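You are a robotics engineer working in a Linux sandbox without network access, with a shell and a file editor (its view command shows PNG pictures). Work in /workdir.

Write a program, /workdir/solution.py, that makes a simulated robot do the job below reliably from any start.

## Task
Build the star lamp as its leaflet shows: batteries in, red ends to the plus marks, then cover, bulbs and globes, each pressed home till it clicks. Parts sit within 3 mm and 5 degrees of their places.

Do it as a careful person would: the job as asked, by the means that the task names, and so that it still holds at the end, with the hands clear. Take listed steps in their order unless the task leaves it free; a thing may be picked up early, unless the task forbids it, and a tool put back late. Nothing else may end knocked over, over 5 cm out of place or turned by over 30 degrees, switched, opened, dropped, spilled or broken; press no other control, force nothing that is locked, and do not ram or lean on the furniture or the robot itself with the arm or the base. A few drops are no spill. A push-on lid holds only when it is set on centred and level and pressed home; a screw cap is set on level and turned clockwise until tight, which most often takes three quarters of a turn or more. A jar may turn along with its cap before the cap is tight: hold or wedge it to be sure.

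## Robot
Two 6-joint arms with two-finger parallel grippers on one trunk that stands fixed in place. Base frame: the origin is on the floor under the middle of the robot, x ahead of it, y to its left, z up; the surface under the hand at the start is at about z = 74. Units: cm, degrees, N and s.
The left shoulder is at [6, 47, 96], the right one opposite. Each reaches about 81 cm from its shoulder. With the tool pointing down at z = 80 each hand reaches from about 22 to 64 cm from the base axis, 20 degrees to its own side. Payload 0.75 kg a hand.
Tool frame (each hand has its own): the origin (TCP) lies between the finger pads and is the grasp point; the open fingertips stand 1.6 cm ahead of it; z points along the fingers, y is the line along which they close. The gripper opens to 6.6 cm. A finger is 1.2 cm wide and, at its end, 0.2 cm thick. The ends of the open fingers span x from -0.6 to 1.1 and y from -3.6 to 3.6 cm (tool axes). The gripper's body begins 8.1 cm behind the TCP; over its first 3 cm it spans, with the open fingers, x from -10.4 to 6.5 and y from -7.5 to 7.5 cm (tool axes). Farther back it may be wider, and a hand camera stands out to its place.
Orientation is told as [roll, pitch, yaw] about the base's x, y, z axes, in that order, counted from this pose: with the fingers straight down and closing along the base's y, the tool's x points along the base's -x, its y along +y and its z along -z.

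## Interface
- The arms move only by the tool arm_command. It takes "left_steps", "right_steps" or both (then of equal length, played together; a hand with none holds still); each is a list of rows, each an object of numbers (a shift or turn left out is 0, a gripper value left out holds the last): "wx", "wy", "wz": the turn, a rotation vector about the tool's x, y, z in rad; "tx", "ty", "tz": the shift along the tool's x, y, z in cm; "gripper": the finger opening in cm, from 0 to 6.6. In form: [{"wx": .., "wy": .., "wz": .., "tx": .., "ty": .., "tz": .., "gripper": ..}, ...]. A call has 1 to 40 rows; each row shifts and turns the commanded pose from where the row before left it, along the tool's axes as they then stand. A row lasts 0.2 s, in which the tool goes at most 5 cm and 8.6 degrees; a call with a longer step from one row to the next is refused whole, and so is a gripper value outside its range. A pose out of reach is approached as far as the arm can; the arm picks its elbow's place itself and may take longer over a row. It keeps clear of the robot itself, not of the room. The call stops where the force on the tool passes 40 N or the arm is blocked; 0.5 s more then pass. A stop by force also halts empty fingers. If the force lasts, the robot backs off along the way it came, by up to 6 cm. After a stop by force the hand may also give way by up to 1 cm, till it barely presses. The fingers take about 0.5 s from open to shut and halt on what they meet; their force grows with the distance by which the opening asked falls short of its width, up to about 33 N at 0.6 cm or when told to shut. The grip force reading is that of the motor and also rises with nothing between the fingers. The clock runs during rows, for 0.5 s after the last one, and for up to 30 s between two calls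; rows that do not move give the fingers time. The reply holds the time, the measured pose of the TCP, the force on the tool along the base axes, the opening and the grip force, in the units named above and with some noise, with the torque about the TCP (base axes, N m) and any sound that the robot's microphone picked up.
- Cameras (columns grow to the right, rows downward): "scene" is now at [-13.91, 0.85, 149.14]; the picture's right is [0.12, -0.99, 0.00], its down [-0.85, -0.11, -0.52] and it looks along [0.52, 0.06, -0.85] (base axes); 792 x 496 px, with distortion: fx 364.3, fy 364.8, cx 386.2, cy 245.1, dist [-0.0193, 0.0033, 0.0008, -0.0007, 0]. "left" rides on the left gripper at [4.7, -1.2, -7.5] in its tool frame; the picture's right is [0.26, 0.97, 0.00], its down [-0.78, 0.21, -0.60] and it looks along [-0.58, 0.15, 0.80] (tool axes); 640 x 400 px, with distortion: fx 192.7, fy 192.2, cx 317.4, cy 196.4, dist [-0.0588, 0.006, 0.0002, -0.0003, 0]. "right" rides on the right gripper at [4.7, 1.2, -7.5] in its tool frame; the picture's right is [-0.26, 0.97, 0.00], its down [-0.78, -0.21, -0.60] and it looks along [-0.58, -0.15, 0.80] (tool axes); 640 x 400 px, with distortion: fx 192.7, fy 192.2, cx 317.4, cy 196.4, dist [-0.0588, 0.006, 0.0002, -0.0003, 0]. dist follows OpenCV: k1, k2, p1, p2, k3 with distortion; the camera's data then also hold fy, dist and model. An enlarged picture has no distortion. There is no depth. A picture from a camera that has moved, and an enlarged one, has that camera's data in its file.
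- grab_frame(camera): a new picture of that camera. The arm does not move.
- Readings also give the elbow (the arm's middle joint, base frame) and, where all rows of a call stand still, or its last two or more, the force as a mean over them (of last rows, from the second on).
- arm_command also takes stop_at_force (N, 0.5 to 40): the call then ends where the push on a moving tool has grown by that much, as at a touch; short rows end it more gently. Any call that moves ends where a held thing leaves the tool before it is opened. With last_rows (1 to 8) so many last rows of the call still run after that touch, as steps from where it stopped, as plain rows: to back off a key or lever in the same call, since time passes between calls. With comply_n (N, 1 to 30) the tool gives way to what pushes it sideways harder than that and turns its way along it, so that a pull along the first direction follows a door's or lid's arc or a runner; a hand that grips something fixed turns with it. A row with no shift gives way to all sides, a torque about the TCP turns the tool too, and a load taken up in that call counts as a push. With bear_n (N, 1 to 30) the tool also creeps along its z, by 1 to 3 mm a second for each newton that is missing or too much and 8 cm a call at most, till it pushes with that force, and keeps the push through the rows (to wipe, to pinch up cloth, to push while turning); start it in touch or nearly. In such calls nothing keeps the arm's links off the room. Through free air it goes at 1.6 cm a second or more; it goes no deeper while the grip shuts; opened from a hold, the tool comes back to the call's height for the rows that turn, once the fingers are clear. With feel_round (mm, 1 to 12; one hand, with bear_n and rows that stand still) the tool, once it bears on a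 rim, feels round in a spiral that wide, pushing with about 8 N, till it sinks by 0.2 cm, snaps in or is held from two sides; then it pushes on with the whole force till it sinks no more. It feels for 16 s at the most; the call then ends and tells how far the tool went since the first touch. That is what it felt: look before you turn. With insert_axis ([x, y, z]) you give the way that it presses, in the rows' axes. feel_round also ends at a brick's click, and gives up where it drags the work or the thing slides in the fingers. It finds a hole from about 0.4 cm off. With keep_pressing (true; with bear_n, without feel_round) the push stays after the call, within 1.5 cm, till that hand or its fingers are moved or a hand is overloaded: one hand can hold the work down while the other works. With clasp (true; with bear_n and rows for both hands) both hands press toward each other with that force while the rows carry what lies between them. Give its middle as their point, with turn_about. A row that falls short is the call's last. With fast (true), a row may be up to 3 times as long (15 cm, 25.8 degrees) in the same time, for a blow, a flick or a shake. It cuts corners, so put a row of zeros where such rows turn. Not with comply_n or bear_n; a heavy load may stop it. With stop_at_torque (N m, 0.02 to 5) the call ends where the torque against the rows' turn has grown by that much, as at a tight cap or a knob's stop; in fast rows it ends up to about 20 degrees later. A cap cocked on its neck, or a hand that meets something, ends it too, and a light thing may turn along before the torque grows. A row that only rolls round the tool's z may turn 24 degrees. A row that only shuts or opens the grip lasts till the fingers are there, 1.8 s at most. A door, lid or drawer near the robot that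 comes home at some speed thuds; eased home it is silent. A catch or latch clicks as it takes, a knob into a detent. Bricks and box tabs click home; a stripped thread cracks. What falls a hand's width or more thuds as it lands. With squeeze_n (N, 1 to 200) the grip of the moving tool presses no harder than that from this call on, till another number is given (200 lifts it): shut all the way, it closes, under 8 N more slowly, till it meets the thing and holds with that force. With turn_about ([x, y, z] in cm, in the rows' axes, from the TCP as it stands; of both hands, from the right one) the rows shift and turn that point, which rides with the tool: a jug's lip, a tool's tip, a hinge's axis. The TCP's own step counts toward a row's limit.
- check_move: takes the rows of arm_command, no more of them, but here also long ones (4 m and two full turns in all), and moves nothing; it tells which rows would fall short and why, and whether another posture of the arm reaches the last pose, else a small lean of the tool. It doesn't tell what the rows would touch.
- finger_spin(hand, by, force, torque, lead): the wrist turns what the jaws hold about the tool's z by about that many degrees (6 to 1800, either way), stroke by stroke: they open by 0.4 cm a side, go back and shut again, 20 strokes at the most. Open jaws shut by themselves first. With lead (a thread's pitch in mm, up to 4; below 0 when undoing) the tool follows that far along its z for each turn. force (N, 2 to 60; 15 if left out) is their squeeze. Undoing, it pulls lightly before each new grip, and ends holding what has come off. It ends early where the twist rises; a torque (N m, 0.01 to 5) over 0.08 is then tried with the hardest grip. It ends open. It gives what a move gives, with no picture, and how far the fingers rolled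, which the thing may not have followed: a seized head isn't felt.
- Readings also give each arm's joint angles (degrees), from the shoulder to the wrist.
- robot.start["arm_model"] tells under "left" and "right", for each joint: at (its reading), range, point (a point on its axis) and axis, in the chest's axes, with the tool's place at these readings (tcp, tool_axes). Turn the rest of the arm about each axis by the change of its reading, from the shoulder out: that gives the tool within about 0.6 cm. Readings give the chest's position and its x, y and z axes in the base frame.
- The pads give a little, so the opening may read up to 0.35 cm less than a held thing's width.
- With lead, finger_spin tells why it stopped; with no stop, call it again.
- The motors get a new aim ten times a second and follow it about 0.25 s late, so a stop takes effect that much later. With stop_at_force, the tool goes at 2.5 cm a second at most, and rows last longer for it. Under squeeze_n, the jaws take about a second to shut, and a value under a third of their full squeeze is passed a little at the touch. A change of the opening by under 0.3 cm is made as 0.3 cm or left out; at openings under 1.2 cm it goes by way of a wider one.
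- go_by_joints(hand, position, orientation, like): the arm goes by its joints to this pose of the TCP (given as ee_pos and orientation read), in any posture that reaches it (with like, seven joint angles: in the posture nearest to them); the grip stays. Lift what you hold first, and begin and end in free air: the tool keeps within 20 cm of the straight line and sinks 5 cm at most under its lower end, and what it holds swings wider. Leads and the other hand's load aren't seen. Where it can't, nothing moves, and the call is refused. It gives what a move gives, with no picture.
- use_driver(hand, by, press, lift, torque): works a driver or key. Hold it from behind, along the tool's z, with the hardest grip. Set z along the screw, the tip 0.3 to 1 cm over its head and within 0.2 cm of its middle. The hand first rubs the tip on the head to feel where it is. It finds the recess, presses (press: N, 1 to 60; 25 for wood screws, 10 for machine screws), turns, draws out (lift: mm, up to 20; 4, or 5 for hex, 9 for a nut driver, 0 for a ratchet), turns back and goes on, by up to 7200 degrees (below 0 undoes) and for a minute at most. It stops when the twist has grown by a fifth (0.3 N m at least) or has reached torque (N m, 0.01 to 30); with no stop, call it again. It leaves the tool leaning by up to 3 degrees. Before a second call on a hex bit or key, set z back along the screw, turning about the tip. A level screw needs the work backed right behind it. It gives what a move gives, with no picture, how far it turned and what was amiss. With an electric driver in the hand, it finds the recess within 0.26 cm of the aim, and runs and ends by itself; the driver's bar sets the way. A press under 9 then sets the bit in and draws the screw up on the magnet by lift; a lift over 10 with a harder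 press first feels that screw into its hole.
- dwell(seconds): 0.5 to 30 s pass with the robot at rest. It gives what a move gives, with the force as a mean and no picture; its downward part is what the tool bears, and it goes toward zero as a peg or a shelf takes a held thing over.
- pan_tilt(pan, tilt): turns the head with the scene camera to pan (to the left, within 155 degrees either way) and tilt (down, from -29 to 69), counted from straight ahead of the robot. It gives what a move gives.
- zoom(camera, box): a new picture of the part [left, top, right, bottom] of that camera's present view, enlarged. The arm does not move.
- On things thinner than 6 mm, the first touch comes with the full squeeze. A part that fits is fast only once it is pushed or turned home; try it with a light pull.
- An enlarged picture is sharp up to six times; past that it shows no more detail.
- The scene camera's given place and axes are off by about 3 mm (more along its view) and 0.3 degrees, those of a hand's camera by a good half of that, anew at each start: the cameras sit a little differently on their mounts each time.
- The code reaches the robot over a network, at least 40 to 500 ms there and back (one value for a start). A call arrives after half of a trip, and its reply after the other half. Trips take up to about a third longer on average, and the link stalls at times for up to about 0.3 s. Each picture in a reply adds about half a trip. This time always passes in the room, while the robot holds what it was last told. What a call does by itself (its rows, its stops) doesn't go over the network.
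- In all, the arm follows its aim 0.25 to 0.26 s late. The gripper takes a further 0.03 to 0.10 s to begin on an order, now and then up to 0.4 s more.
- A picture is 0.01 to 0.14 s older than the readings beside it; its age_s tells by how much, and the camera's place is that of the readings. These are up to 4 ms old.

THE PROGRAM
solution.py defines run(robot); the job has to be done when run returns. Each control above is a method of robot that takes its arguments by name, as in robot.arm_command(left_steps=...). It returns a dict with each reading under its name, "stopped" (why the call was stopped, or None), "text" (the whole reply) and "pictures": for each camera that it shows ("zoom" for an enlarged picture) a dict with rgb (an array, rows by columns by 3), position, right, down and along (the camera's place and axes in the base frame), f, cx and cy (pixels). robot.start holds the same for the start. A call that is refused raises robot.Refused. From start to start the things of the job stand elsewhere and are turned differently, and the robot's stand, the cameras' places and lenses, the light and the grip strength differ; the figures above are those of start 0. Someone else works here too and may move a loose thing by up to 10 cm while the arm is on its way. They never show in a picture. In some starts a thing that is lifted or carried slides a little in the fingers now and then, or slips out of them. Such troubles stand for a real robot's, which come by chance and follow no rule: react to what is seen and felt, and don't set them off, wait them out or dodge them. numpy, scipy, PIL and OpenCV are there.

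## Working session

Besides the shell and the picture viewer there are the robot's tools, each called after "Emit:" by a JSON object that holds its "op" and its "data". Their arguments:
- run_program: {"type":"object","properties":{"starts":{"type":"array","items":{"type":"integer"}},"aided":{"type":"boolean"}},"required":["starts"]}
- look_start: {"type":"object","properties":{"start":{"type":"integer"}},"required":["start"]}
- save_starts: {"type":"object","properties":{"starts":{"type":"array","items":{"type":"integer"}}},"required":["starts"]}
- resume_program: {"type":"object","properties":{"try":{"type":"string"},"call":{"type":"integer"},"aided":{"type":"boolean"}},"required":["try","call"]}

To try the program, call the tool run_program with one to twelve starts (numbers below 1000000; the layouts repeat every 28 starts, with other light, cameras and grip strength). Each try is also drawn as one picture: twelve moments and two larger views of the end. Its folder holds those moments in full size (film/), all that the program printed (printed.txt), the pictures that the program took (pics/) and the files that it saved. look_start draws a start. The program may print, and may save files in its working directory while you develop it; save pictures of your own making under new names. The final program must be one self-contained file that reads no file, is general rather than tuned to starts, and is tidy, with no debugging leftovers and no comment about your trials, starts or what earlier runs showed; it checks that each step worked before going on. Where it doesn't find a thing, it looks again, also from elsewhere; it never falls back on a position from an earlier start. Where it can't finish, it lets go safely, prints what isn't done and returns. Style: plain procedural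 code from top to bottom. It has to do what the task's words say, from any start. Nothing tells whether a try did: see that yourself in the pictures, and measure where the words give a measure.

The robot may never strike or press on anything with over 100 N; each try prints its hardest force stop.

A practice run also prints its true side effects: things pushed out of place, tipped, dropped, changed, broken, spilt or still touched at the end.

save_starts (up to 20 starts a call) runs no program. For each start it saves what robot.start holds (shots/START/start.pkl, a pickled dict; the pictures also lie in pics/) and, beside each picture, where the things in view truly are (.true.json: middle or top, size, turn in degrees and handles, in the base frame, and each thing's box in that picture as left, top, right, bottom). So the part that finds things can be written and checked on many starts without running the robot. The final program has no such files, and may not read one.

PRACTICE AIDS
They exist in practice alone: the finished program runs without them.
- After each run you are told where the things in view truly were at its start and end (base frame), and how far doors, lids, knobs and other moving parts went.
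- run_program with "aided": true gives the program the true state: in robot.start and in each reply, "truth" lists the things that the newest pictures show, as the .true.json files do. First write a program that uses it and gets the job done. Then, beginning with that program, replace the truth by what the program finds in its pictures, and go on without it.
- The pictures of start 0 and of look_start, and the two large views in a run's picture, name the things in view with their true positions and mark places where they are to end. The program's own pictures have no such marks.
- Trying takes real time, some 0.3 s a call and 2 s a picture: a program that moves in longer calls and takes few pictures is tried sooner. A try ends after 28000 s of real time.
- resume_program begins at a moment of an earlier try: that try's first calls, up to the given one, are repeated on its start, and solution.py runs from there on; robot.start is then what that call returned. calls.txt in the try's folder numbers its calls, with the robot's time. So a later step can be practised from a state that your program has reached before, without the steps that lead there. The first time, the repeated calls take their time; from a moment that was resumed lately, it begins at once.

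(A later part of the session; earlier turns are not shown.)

View /workdir/pics/m.png

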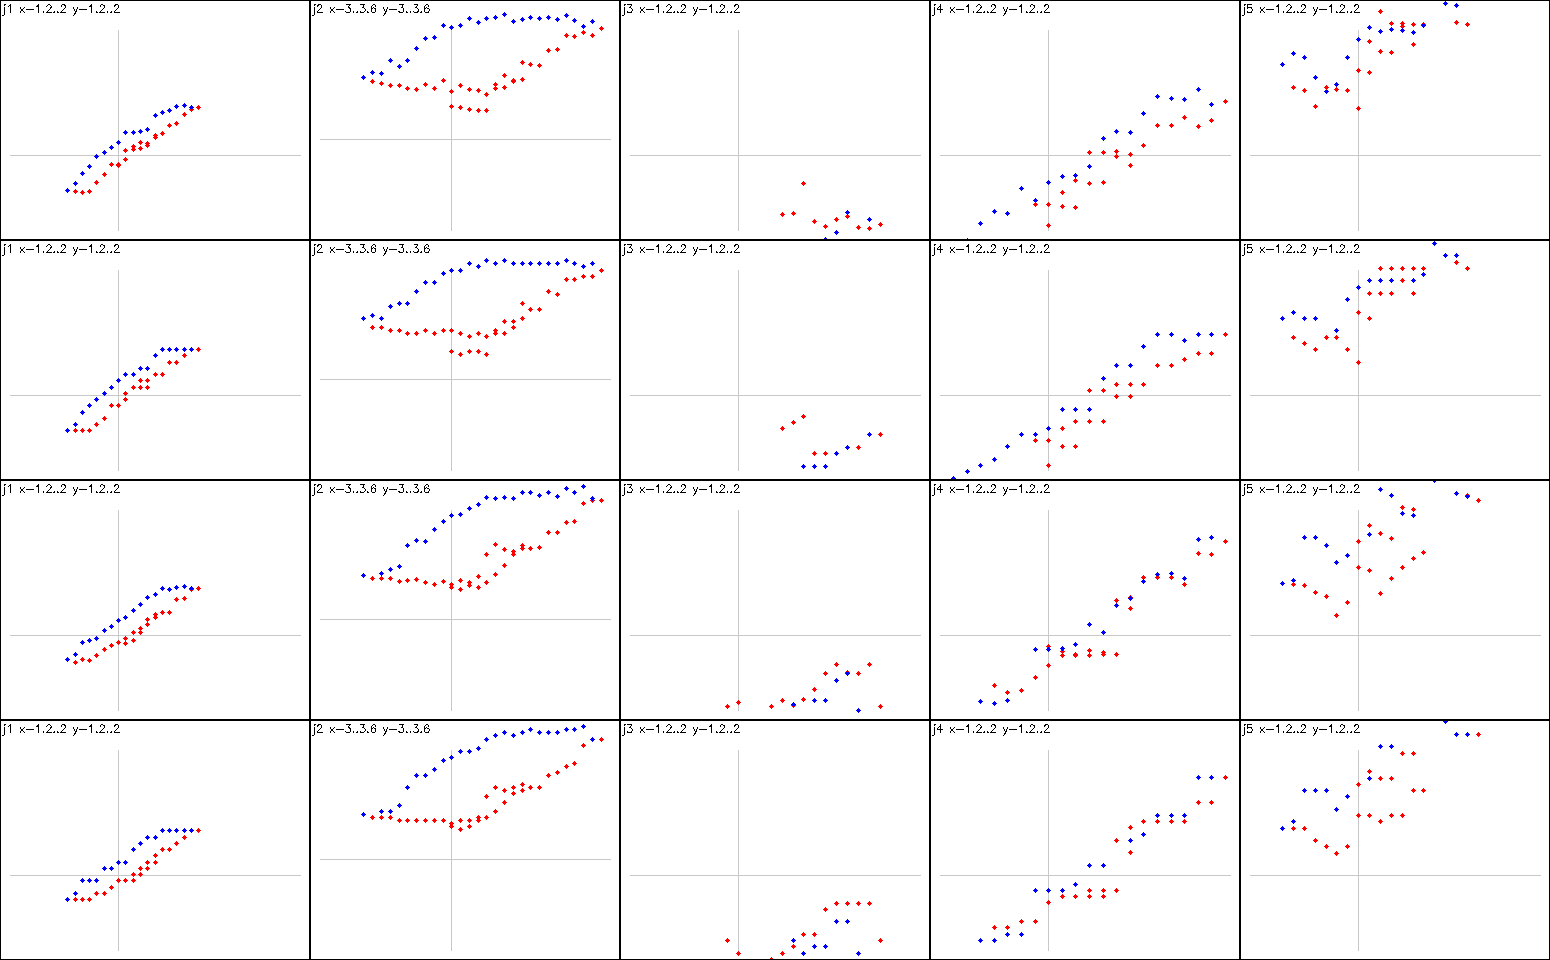

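```bash
cd /workdir; wc -l dev/src/*.py; cat dev/src/10_geometry.py dev/src/20_arm.py
```

```text
   85 dev/src/10_geometry.py
  173 dev/src/20_arm.py
  182 dev/src/30_vision.py
  106 dev/src/35_shapes.py
   82 dev/src/38_kinds.py
  100 dev/src/50_terrain.py
  139 dev/src/60_star.py
  146 dev/src/62_survey.py
  119 dev/src/70_plan.py
  130 dev/src/80_act.py
   70 dev/src/85_fit.py
   91 dev/src/90_main.py
 1423 total
"""Builds the star lamp: batteries, cover, bulbs and globes, each pressed home.

Lengths are in cm, forces in N, angles in radians; poses are 4x4 matrices in the base frame.
"""
from types import SimpleNamespace as Record

import cv2
import numpy as np
from numpy.linalg import inv, norm
from scipy.optimize import linprog
from scipy.spatial.transform import Rotation

DEG = np.pi / 180
UP = np.array([0.0, 0.0, 1.0])
world = Record()


class Setback(Exception):
    """A step did not work out and has to be tried afresh."""


# ---------------------------------------------------------------- geometry

def unit(v):
    return v / np.maximum(norm(v, axis=-1, keepdims=True), 1e-9)


def frame(position=(0, 0, 0), axes=np.eye(3)):
    pose = np.eye(4)
    pose[:3, :3], pose[:3, 3] = axes, position
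    return pose


def turn(axis, angle):
    """Poses turned about a coordinate axis, one for each angle."""
    pose = np.tile(np.eye(4), np.shape(angle) + (1, 1))
    i, j = (axis + 1) % 3, (axis + 2) % 3
    pose[..., i, i] = pose[..., j, j] = np.cos(angle)
    pose[..., j, i], pose[..., i, j] = np.sin(angle), -np.sin(angle)
    return pose


def twist(x):
    return frame(x[:3], cv2.Rodrigues(np.array(x[3:6], float))[0])


def untwist(pose):
    return np.r_[pose[:3, 3], Rotation.from_matrix(pose[:3, :3]).as_rotvec()]


def nudged(pose, x):
    """The pose shifted and turned about its own origin, along the outer axes."""
    return frame(pose[:3, 3] + x[:3], twist(x)[:3, :3] @ pose[:3, :3])


def difference(pose, other):
    """The nudge that takes other to pose."""
    return untwist(frame(pose[:3, 3] - other[:3, 3], pose[:3, :3] @ other[:3, :3].T))


def raised(pose, height):
    return frame(UP * height) @ pose


def apply(pose, points):
    return np.asarray(points) @ np.swapaxes(pose[..., :3, :3], -1, -2) + (
        pose[:3, 3] if pose.ndim == 2 else pose[..., None, :3, 3])


def slope(function, x, step=1e-5):
    """The Jacobian of a function at x."""
    value = function(x)
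    return np.stack([(function(x + h) - value) / step for h in np.eye(len(x)) * step], -1)


def lathe(profile, count=32):
    """Points on a body of revolution about z, given as (radius, height) pairs."""
    angles = np.arange(count) * 2 * np.pi / count
    return np.array([[r * np.cos(a), r * np.sin(a), z] for r, z in profile for a in angles])


def rectangle(half_x, half_y, z=0.0):
    return np.array([[half_x, half_y, z], [-half_x, half_y, z], [-half_x, -half_y, z], [half_x, -half_y, z]])


# ---------------------------------------------------------------- arms

LINKS = [(2, (0, 0, 0)), (1, (5.955, 0, 30)), (1, (0, 0, 30)), (2, (0, 0, 0)), (1, (0, 0, 0)), (2, (0, 0, 19.97))]
LOWEST = np.array([-165, -60, 24, -160, 10, -165]) * DEG
HIGHEST = np.array([165, 66, 160, 160, 118, 165]) * DEG
STIFFNESS = np.array([15000, 26500, 22700, 4500, 3700, 1040])      # N cm per radian
REVERSAL = np.array([0.06, 0.15, 0.1, 0.2, 0.2, 0.3]) * DEG       # a step this big takes up a joint's friction
SHOULDER = np.eye(6)[1]
OPEN = 6.6


def joint_frames(arm, q):
    """The frames of the six joints, then that of the tool."""
    pose, frames = frame(arm.shoulder), []
    for (axis, link), angle in zip(LINKS, np.moveaxis(q, -1, 0)):
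        frames.append(pose @ turn(axis, angle))
        pose = frames[-1] @ frame(link)
    return frames + [pose]


def forward(arm, q):
    return joint_frames(arm, q)[-1]


def inverse(arm, pose):
    """Joint angles for tool poses; NaN where they are out of reach."""
    upper, bend = np.hypot(5.955, 30), np.arctan2(5.955, 30)
    wrist = pose[..., :3, 3] - pose[..., :3, 2] * LINKS[5][1][2] - arm.shoulder
    radius, span = norm(wrist[..., :2], axis=-1), norm(wrist, axis=-1)
    with np.errstate(invalid="ignore"):
        lift = np.arccos((upper ** 2 + span ** 2 - 900) / (2 * upper * span))
        fold = np.arccos((upper ** 2 + 900 - span ** 2) / (60 * upper))
    waist = np.arctan2(wrist[..., 1], wrist[..., 0])
    shoulder, elbow = np.arctan2(radius, wrist[..., 2]) - lift - bend, np.pi - fold + bend
    m = turn(1, -shoulder - elbow) @ turn(2, -waist) @ pose
    return np.stack([waist, shoulder, elbow, np.arctan2(m[..., 1, 2], m[..., 0, 2]),
                     np.arccos(np.clip(m[..., 2, 2], -1, 1)), np.arctan2(m[..., 2, 1], -m[..., 2, 0])], -1)


def joint_errors(arm):
    return world.errors[arm.slot][:6]


def tool(arm):
    """Where the tool truly is."""
    return forward(arm, arm.q + joint_errors(arm))


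def joints_for(arm, pose):
    return inverse(arm, pose) - joint_errors(arm)


def listen(reply):
    heard = str(reply.get("heard"))
    world.clicks += heard.count("snap") + heard.count("click")
    world.pops += heard.count("pop")
    return reply


def take_readings(reply):
    for arm in world.arms:
        axes = Rotation.from_euler("xyz", reply[arm.side + "_orientation"], degrees=True).as_matrix()
        arm.read = frame(reply[arm.side + "_ee_pos"], axes @ np.diag([-1, 1, -1]))
        arm.q = inverse(arm, arm.read)
        arm.width = reply[arm.side + "_width"]
        arm.force = reply[arm.side + "_force"]
    return listen(reply)


def friction(arm, q):
    """How far each joint's aim leads it: the middle and the half width of its dead band."""
    reach = norm(forward(arm, q)[:2, 3] - arm.shoulder[:2])
    middle = np.array([0, 0.65 - 0.021 * reach, 0, 0, 0, 0]) * DEG
    return middle + arm.bias, np.array([0.14, 0.75 + 0.008 * reach, 0.3, 0.2, 0.25, 0.2]) * DEG


def send(arm, aims, grip=None):
    """Plays a list of joint aims, a row each, or several where the step is too long for one."""
    rows, last = [], forward(arm, arm.aim)
    for pose in forward(arm, np.array(aims)):
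        whole = difference(pose, last)
        count = int(max(norm(whole[:3]) / 4.8, norm(whole[3:]) / 0.145)) + 1
        for _ in range(count):
            step = last[:3, :3].T @ whole.reshape(2, 3).T / count
            rows.append(dict(zip(("tx", "ty", "tz", "wx", "wy", "wz"), step.T.ravel().round(6).tolist())))
            last = nudged(last, whole / count)
    if grip is not None:
        rows[0]["gripper"] = float(grip)
    for first in range(0, len(rows), 40):
        reply = take_readings(world.robot.arm_command(**{arm.side + "_steps": rows[first:first + 40]}))
        if reply["stopped"]:
            arm.aim = arm.q
            raise Setback(f"the {arm.side} arm was stopped: {reply['stopped']}")
    arm.aim = aims[-1]


def follow(arm, path, grip=None, free=True):
    """Moves along joint angles, leading each joint by its friction, which is learnt in free air."""
    start = last = arm.q
    middle, band = friction(arm, start)
    way, aims = np.clip((arm.aim - start - middle) / band, -1, 1), []
    for q in path:
        way = np.clip(way + (q - last) / REVERSAL, -1, 1)
        middle, band = friction(arm, q)
        aims.append(q + middle + way * band)
        last = q
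    send(arm, aims, grip)
    if free:
        miss = arm.aim - arm.q - middle
        sliding = (np.abs(way) == 1) & (np.abs(arm.q - start) > REVERSAL)
        arm.bias += 0.7 * (miss - np.where(sliding, way * band, np.clip(miss, -band, band)))


def eased(count):
    """Shares of a way that begin and end slowly."""
    share = np.arange(1, count + 1) / count
    return share - 0.11 * np.sin(2 * np.pi * share)


def sweep(arm, first, last, pace=1.0):
    """Rows from one set of joint angles to another."""
    poses = forward(arm, np.linspace(first, last, 9))
    steps = np.array([difference(b, a) for a, b in zip(poses, poses[1:])])
    rows = max(norm(steps[:, :3], axis=1).sum() / 3.2, norm(steps[:, 3:], axis=1).sum() / 0.11) / pace
    return [first + (last - first) * share for share in eased(int(rows) + 2)]


def line(arm, pose, speed):
    """Rows along the straight line to a pose, at about that many cm a second."""
    start = tool(arm)
    whole = difference(pose, start)
    count = int(max(norm(whole[:3]), 10 * norm(whole[3:])) / speed / 0.2) + 1
    path = joints_for(arm, np.array([nudged(start, whole * share) for share in eased(count)]))
    if not (np.abs(np.diff(np.vstack([arm.q, path]), axis=0)) < 0.6).all():
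        raise Setback("a straight move is out of reach")
    return list(path)


def move(arm, pose, speed=6.0, grip=None, free=True):
    follow(arm, line(arm, pose, speed), grip, free)


def set_fingers(arm, opening):
    send(arm, [arm.aim], opening)


def levers(arm, point):
    """How a point of the tool moves as each joint turns."""
    return slope(lambda q: apply(forward(arm, q), point), arm.q)


def dip(arm, point, depth):
    """Lowers a point of the tool by the shoulder alone, since each joint that moves adds its own error."""
    step = SHOULDER * depth / -levers(arm, point)[2, 1]
    follow(arm, [arm.q + step * share for share in eased(int(abs(depth) / 0.3) + 2)], free=False)


def line_up(arm, pose, point, within, way=-UP, tries=4):
    """Comes down to a pose in small steps, until a point of the tool is that near to its way there."""
    move(arm, frame(-0.25 * way) @ pose, 3)
    for _ in range(tries):
        miss = apply(tool(arm), point) - apply(pose, point)
        if norm(miss + way * miss[2]) < within:
            break
        move(arm, frame(-max(miss[2] - 0.1, -0.1) * way) @ pose)


def lean_on(arm, point, force):
    """Presses straight down at a point of the tool; with no force, the arm rests where it is."""
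    give = -force * levers(arm, point)[2] / STIFFNESS
    middle, band = friction(arm, arm.q)
    aim = arm.q + middle + give + band * np.clip(give / REVERSAL, -1, 1)
    send(arm, [arm.aim + (aim - arm.aim) * share for share in eased(3)])
```

```bash
cd /workdir; cat dev/src/30_vision.py dev/src/35_shapes.py dev/src/38_kinds.py
```

```text
# ---------------------------------------------------------------- pictures and edge fitting

# An edge is sought as a rise in a mix of channels: brightness in three colours, and hues, which shadows leave alone.
RED, GREEN, BLUE, REDDISH, GREENISH, BLUISH = np.eye(6)
GREY, ANY = (RED + GREEN + BLUE) / 3, np.zeros(6)
SCENE, STAR = slice(24, 30), slice(30, 36)      # where their errors stand, behind those of the arms


def camera_pose(data):
    axes = np.array([data["right"], data["down"], data["along"]]).T
    return frame(data["position"], Rotation.from_matrix(axes).as_matrix())


def look(arm=None, at=None, span=None):
    """A picture from an arm's camera or the scene camera: whole, or so many cm wide about a point."""
    lens = world.lenses[arm.side if arm else "scene"]
    size = np.array(lens.size, float)
    middle, half = size / 2, size / 2
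    if at is not None:
        local = apply(inv(tool(arm) @ arm.mount if arm else lens.pose), at)
        half = half * np.clip(lens.f * span / max(local[2], 1) / size[0], 1 / 6, 1)
        middle = np.clip(pixels(lens, local), half, size - half)
    box = np.r_[middle - half, middle + half].tolist()
    data = listen(world.robot.zoom(camera=arm.side if arm else "scene", box=box))["pictures"]["zoom"]
    lens.pose = camera_pose(data)
    return Record(arm=arm, f=data["f"], cx=data["cx"], cy=data["cy"], size=data["rgb"].shape[1::-1],
                  image=cv2.GaussianBlur(data["rgb"].astype(np.float32), (0, 0), 0.8), hidden=[],
                  pose=arm.mount if arm else lens.pose, q=arm and arm.q, width=arm and arm.width)


def eye(picture, errors=None):
    """Where the camera truly was."""
    errors = world.errors if errors is None else errors
    if not picture.arm:
        return nudged(picture.pose, errors[SCENE])
    own = errors[picture.arm.slot]
    return forward(picture.arm, picture.q + own[:6]) @ nudged(picture.pose, own[6:])


def eye_in_hand(picture):
    return nudged(picture.pose, world.errors[picture.arm.slot][6:])


def pixels(picture, points):
    return points[..., :2] / np.maximum(points[..., 2:], 0.5) * picture.f + [picture.cx, picture.cy]


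def in_view(picture, uv, border=4):
    return ((uv > border) & (uv < np.array(picture.size) - 1 - border)).all(-1)


def colours_at(picture, uv):
    u, v = np.moveaxis(np.atleast_3d(uv.T).T if uv.ndim == 2 else uv, -1, 0).astype(np.float32)
    found = cv2.remap(picture.image, u, v, cv2.INTER_LINEAR, borderMode=cv2.BORDER_REPLICATE)
    return found.reshape(uv.shape[:-1] + (3,))


def channels(rgb):
    total = rgb.sum(-1, keepdims=True)
    return np.concatenate([rgb, 300 * (rgb - total / 3) / (0.4 * total + 200)], -1)


def on_level(picture, uv, height):
    """The points at that height which these pixels show."""
    pose = eye(picture)
    ray = np.c_[(np.atleast_2d(uv) - [picture.cx, picture.cy]) / picture.f, np.ones(len(np.atleast_2d(uv)))]
    ray = ray @ pose[:3, :3].T
    return pose[:3, 3] + ray * (np.reshape(height, (-1, 1)) - pose[2, 3]) / np.minimum(ray[:, 2:], -1e-3)


def covered(picture, uv, solid, margin):
    """Which pixels lie on a convex solid, given by points in the camera's frame."""
    hull = cv2.convexHull(pixels(picture, solid).astype(np.float32))[:, 0]
    normals = unit(np.roll(hull, -1, 0) - hull)[:, ::-1] * [1, -1]
    return (uv @ normals.T - (hull * normals).sum(1)).max(1) < margin


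def outline(picture, pose, solid, colour):
    """Edge points round a convex solid: places, outward normals, and the colour that rises outward."""
    uv = pixels(picture, apply(pose, solid))
    hull = cv2.convexHull(uv.astype(np.float32), returnPoints=False)[:, 0]
    hull = np.r_[hull, hull[0]]
    sides = np.diff(uv[hull], axis=0)
    along = np.r_[0, np.cumsum(norm(sides, axis=1))]
    count = int(np.clip(along[-1] / 5, 14, 80))
    at = (np.arange(count) + 0.5) / count * along[-1]
    points = np.stack([np.interp(at, along, solid[hull, axis]) for axis in range(3)], 1)
    normals = unit(sides[np.searchsorted(along, at) - 1])[:, ::-1] * [1, -1]
    return points, normals, np.tile(colour, (count, 1))


def segment(picture, pose, first, last, side, colour):
    """Edge points along a straight edge, across which the colour rises toward that side."""
    ends = apply(pose, [first, last])
    count = int(np.clip(norm(np.subtract(*pixels(picture, ends))) / 7, 2, 24))
    plane = np.cross(*ends)
    normal = unit(plane[:2]) * np.sign(plane @ pose[:3, :3] @ side)
    points = first + np.outer((np.arange(count) + 0.8) / (count + 0.6), last - first)
    return points, np.tile(normal, (count, 1)), np.tile(colour, (count, 1))


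def ring(picture, pose, radius, height, colour):
    """Edge points on the near half of a band round a body of revolution; the colour rises toward its +z."""
    points = lathe([(radius, height)], 24)
    points = points[(unit(inv(pose)[:3, 3] - points) * points)[:, :2].sum(1) > 0.12 * radius]
    planes = np.cross(apply(pose, points), np.cross(UP, points) @ pose[:3, :3].T)
    normals = unit(planes[:, :2]) * np.sign(planes @ pose[:3, 2])[:, None]
    return points, normals, np.tile(colour, (len(points), 1))


def beside(picture, pose, edges, solid, margin=1):
    """The edge points that do not fall on that solid."""
    return only(edges, ~covered(picture, pixels(picture, apply(pose, edges[0])), apply(pose, solid), margin))


def joined(edges):
    return [np.concatenate(column) for column in zip(*edges)]


def only(edges, wanted):
    return [column[wanted] for column in edges]


def find_edges(picture, uv, normals, colours, reach):
    """How far along each normal the colour rises most, and whether that is an edge at all."""
    steps = np.arange(-reach - 2, reach + 2.01, 0.5)
    values = channels(colours_at(picture, uv[:, None] + steps[:, None] * normals[:, None]))
    change, steps = values[:, 6:] - values[:, :-6], steps[3:-3]
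    rise = np.where(colours.any(1)[:, None], np.einsum("ijk,ik->ij", change, colours), 0.7 * norm(change, axis=-1))
    peaks = rise[:, 1:-1] >= np.maximum(rise[:, 2:], rise[:, :-2])
    best = 1 + np.argmax(peaks * (rise * (1 - 0.4 * (steps / reach) ** 2))[:, 1:-1], 1)
    before, peak, after = (rise[np.arange(len(best)), best + shift] for shift in (-1, 0, 1))
    found = (peak > 12) & (peak >= before) & (peak >= after)
    return steps[best] + 0.25 * (after - before) / np.maximum(2 * peak - before - after, 1e-3) * found, found


def fit(views, edges, place, spread, reach, start=None):
    """Fits a model's edges to pictures.

    views are (picture, camera pose) pairs; place(x) gives the model's pose, with x = 0 expected
    within the covariance spread; reach is how many pixels off the edges may be at first.
    """
    x = np.zeros(len(spread)) if start is None else np.array(start, float)
    prior = inv(spread)
    reaches = [reach * 0.7 ** step for step in range(9) if reach * 0.7 ** step > 3.5] + [3, 3]
    for reach in np.round(reaches):
        matches, expected = [], 0
        for picture, camera in views:
            inward = inv(camera)
            pose = inward @ place(x)
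            model = edges(picture, pose)
            local = apply(pose, model[0])
            uv = pixels(picture, local)
            shown = in_view(picture, uv) & (local[:, 2] > 1)
            for solid in picture.hidden:
                shown &= ~covered(picture, uv, solid, 2 + picture.f / 150)
            if shown.any():
                points, normals, colours, uv = only(list(model) + [uv], shown)
                offsets, found = find_edges(picture, uv, normals, colours, reach)
                matches.append([picture, inward] + only([points, normals, uv + normals * offsets[:, None]], found))
                expected += shown.sum()

        def misses(x):
            pose = place(x)
            return np.concatenate([[]] + [((pixels(picture, apply(inward @ pose, points)) - seen) * normals).sum(1)
                                          for picture, inward, points, normals, seen in matches])

        miss, gradient, step = misses(x), slope(misses, x), np.zeros(len(x))
        for share in (0.6, 0.36, 0.24, 0.18, 0.15):
            scale = max(reach * share, 1.0)
            weights = 1 / (1 + ((miss + gradient @ step) / scale) ** 2) ** 2 / max(scale, 2) ** 2
            certainty = gradient.T @ (gradient * weights[:, None]) + prior
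            step = np.linalg.solve(certainty, -gradient.T @ (weights * miss) - prior @ x)
        x = x + step
    good = np.sum(np.abs(miss + gradient @ step) < 1.5)
    return Record(x=x, pose=place(x), spread=inv(certainty), count=good, share=good / max(expected, 10))


def variances(*deviations):
    return np.diag(np.hstack(deviations) ** 2)


# ---------------------------------------------------------------- shapes

# The star's frame lies in the middle of its top face, x toward a tip.
STAR_HEIGHT, RIM_HEIGHT, SOCKET_HEIGHT = 2.7, 0.53, 0.99
SPOKES = turn(2, np.arange(10) * 36 * DEG)[:, :3, 0]
CORNERS = SPOKES * np.tile([12.5, 6.214], 5)[:, None]
FLANKS = unit(np.cross(np.roll(CORNERS, -1, 0) - CORNERS, UP))
FACE = CORNERS * (1 - 0.323 / (FLANKS[0] @ CORNERS[0]))
SOCKETS = SPOKES[::2] * 7.95
SOCKET = lathe([(0.9, 0), (0.9, 0.825), (0.735, SOCKET_HEIGHT)])
BAY, BAY_DEPTH = rectangle(3.065, 2.618), 2.4

BOARD, BOARD_HEIGHT = rectangle(16.9, 39.8), 0.9
STANDS = [lathe([(1, 0), (1, 1)]) + (x, y, 0) for x, y in ((-5, 20.25), (-5, 25.75), (-11, 17.5), (-11, 23), (-11, 28.5))]
PIPS = [rectangle(0.15, 0.3, 0.3) + (x, y, 0) for x in (-5.7, -7.3, -11.2, -12.8) for y in (-17.2, -20.8)]
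LEAFLET = np.vstack([rectangle(0.1, 18.5) + (17.5, 0, 0), rectangle(5, 18.5) + (22.5, 0, 26)])


def finger_section(z, width):
    """The corners of the finger on the tool's +y side, at that place along it."""
    back = 1.6 - z
    inner, outer = width / 2 + min(0.107 * back, 0.4), width / 2 + 0.18 + 0.478 * back
    return [[x, y, z] for x in (-0.135 - 0.375 * back, 0.865 + 0.183 * back) for y in (inner, outer)]


def fingers(width, base=-6.0):
    finger = np.array(finger_section(1.6, width) + finger_section(base, width))
    return [finger, finger * [1, -1, 1]]


def hide_fingers(picture):
    picture.hidden += [apply(inv(eye_in_hand(picture)), finger) for finger in fingers(picture.width)]
    return picture


def finger_edges(picture, pose):
    edges = joined([outline(picture, pose, finger, GREY) for finger in fingers(picture.width, -0.4)])
    return only(edges, edges[0][:, 2] > -0.2)


def star_edges(picture, pose):
    """The rim's two sides, the bay's mouth and the sockets, as far as they are still bare."""
    viewer, edges = inv(pose)[:3, 3], []
    for i, flank in enumerate(FLANKS):
        ends = [i, (i + 1) % 10]
        inner = FACE[ends] + UP * RIM_HEIGHT * ((viewer - FACE[i]) @ flank > 0)
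        edges.append(segment(picture, pose, *inner, -flank, BLUE))
        if (viewer - CORNERS[i]) @ flank < 0:
            edges.append(segment(picture, pose, *(CORNERS[ends] + UP * RIM_HEIGHT), flank, BLUE))
    if world.filled["cover"]:
        points, normals, colours = cover_edges(picture, pose @ COVER.seats[0])
        edges.append((apply(COVER.seats[0], points), normals, colours))
    else:
        edges += [segment(picture, pose, BAY[i], BAY[i - 1], BAY[i] + BAY[i - 1], GREEN) for i in range(4)]
    edges = joined(edges)
    for socket in SOCKETS:
        edges = beside(picture, pose, edges, SOCKET + socket, 3)
    return joined([edges] + [outline(picture, pose, SOCKET + socket, GREEN)
                             for i, socket in enumerate(SOCKETS) if i not in world.filled["globe"]])


def board_edges(picture, pose):
    return joined([segment(picture, pose, a + (b - a) * share, a + (b - a) * (share + 0.25), a + b, REDDISH - BLUISH)
                   for a, b in zip(BOARD, np.roll(BOARD, 1, 0)) for share in np.arange(4) / 4]
                  + [outline(picture, pose, stand, BLUISH - REDDISH) for stand in STANDS])


# Batteries and bulbs have their frames in the middle, z toward the red end or the glass. A globe's frame
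# lies in the middle of its ball, the cover's in the top of its plate, z up.
CELL_BODY = lathe([(0.715, -2.5), (0.715, 2.4)])
GLASS = lathe([(0.65, -0.47), (0.65, 0.8), (0.55, 1.1), (0.28, 1.3)])
STEM = lathe([(0.365, -1.3), (0.465, -1.2), (0.465, -0.47)])
BALL = lathe([(1.6 * np.cos(angle), 1.6 * np.sin(angle)) for angle in np.linspace(-0.7, 1.5, 13)])
NECK = lathe([(1.2, -2.1), (1.2, -1.05)])
PLATE = np.vstack([rectangle(3.5, 3), rectangle(3.5, 3, -0.1)])
LIP = rectangle(3.0, 2.55, -0.6)
KNOB = lathe([(0.88, 0), (0.88, 1.3), (0.76, 1.42)])


def white_edge(picture):
    """In the hand's shadow, white may be darker than what lies behind it."""
    return ANY if picture.arm else -BLUE


def battery_edges(picture, pose):
    points, normals, colours = outline(picture, pose, CELL_BODY, REDDISH - GREENISH)
    colours[points[:, 2] > 1.53] *= -1
    return joined([(points, normals, colours), ring(picture, pose, 0.715, 1.53, REDDISH - GREENISH)])


def bulb_edges(picture, pose):
    glass = outline(picture, pose, GLASS, BLUISH)
    glass[2][glass[0][:, 2] < -0.04] = white_edge(picture)
    stem = [beside(picture, pose, outline(picture, pose, STEM, ANY), GLASS)] if picture.arm else []
    return joined([beside(picture, pose, glass, STEM), ring(picture, pose, 0.65, -0.04, -BLUISH)] + stem)


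def globe_edges(picture, pose):
    return joined([beside(picture, pose, outline(picture, pose, BALL, white_edge(picture)), NECK),
                   beside(picture, pose, outline(picture, pose, NECK, ANY), BALL)])


def cover_edges(picture, pose):
    return joined([beside(picture, pose, outline(picture, pose, PLATE, GREENISH - REDDISH), KNOB),
                   outline(picture, pose, KNOB, BLUISH)])


# ---------------------------------------------------------------- the kinds of parts

def spun(count, pose=np.eye(4), whole=2 * np.pi):
    return turn(2, np.arange(count) * whole / count) @ pose


def grip_at(point, pitch, width, gap, cost, depth=1.6, roll=0.0, spin=0.0):
    """A way to hold a part: the tool's pose in its frame, with that depth of the pads at the point.

    At pitch 0 the fingers point down the part's z; a pitch above 0 brings the camera toward that end.
    """
    pose = turn(2, spin) @ frame(point) @ turn(1, np.pi + pitch) @ turn(2, roll) @ frame((-0.365, 0, -depth))
    return Record(pose=pose, width=width, opening=width + 2 * gap, cost=cost, fits=roll == 0)


def side_grip(along, pitch, width, gap, cost, roll=0.0):
    """Holds a cylinder that lies on its side, the fingertips just clear of the ground."""
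    return grip_at((-np.sign(pitch) * (0.52 - 0.5 * abs(np.cos(pitch))), 0, along), pitch, width, gap, cost, roll=roll)


def knob_grips(height):
    return [grip_at((-0.4 * np.sin(pitch), 0, height + 0.5 * abs(np.sin(pitch))), pitch, 1.8, 0.5, 2 * pitch ** 2, spin=spin)
            for pitch in np.arange(-42, 43, 7) * DEG for spin in np.arange(0, 180, 15) * DEG]


def whitish(c):
    """Pixels without a hue that are brighter than the others of their sort nearby."""
    blue = c @ BLUE
    plain = (np.abs(c @ (REDDISH - GREENISH)) < 16) & (c @ BLUISH > -18) & (blue > 70)
    usual = (blue * plain).sum() / max(plain.sum(), 1)
    around = (cv2.blur(blue * plain, (111, 111)) + 0.2 * usual) / (cv2.blur(1.0 * plain, (111, 111)) + 0.2)
    return plain & (blue > 1.15 * around)


# hue tells a kind's pixels; blur is the size of their patch and mark its middle. rests are the ways a part may lie
# about and underside what it then lies on. spins leave it looking the same. seats are its places in the star.
# On its way there it begins to enter at the height entry, and its point at the height lead has to pass a narrow
# opening at the height mouth.
LYING = turn(1, np.pi / 2)
BATTERY = Record(
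    name="battery", solids=[CELL_BODY], edges=battery_edges, hue=lambda c: c @ (GREENISH - REDDISH) > 28,
    blur=0.8, mark=-0.4 * UP, rests=spun(12, LYING), spins=spun(36),
    underside=lathe([(0.715, z) for z in np.linspace(-2.45, 2.35, 17)]),
    grips=[side_grip(along, sign * pitch, 1.43, gap, 2 * np.cos(pitch) ** 2 + 0.5 * abs(along) + 0.8 - gap)
           for sign in (1, -1) for pitch in np.arange(55, 126, 7) * DEG for along in (0, -0.8, 0.8) for gap in (0.4, 0.8)],
    seats=[frame((x, 0, -1.2)) @ turn(2, -np.pi / 2) @ LYING for x in (1.27, -1.27)], entry=1.9, mouth=1.9, lead=0, sway=0.06)
COVER = Record(
    name="cover", solids=[PLATE, KNOB], edges=cover_edges,
    hue=lambda c: (c @ (REDDISH - GREENISH) > 40) & (c @ (BLUISH - GREENISH) > -5),
    blur=1.8, mark=0 * UP, rests=spun(8, whole=np.pi), spins=spun(2),
    underside=np.vstack([np.linspace(LIP, np.roll(LIP, 1, 0), 24).reshape(-1, 3), PLATE - 0.1 * UP]),
    grips=knob_grips(0.2), seats=[frame(0.25 * UP)], entry=0.4, mouth=0.4, lead=-0.6, sway=0.04)
BULB = Record(
    name="bulb", solids=[GLASS, STEM], edges=bulb_edges, hue=lambda c: (c @ BLUISH < -55) & (c @ GREENISH > 3),
    blur=0.4, mark=0.6 * UP, rests=spun(12, LYING), spins=spun(36),
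    underside=lathe([(0.65, z) for z in np.linspace(-0.45, 0.8, 5)]),
    grips=[side_grip(0.1, pitch, 1.3, gap, 0.7 - gap)
           for pitch in np.r_[36:55:3, 62:120:14, -47, -62:-120:-14] * DEG for gap in (0.3, 0.7)]
    + [side_grip(0, np.pi / 2, 2.6, 0.4, 1.5, roll) for roll in (-np.pi / 2, np.pi / 2)],
    seats=[frame(socket + (SOCKET_HEIGHT + 0.47) * UP) for socket in SOCKETS], entry=0.83, mouth=0.83, lead=-1.3, sway=0.025)
GLOBE = Record(
    name="globe", solids=[BALL, NECK], edges=globe_edges, hue=whitish,
    blur=0.8, mark=0 * UP, rests=[np.eye(4), *spun(8, turn(1, 79 * DEG))], spins=spun(36),
    underside=np.vstack([BALL, NECK]),
    grips=[grip_at((0, 0, 0), pitch, 3.2, gap, 1 - gap, 0.95) for pitch in np.arange(-60, 61, 6) * DEG for gap in (0.5, 1.0)],
    seats=[frame(socket + 2.1 * UP) for socket in SOCKETS], entry=2.8, mouth=1.0, lead=-2.1, sway=0.005)
KINDS = [BATTERY, COVER, BULB, GLOBE]


def fitted_parts():
    return [Record(kind=kind, seat=seat, pose=world.star @ kind.seats[seat])
            for kind in KINDS for seat in world.filled[kind.name]]


def empty_seats(kind):
    return [seat for seat in range(len(kind.seats)) if seat not in world.filled[kind.name]]


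def loose_parts(kind):
    return [part for part in world.parts if part.kind is kind]
```

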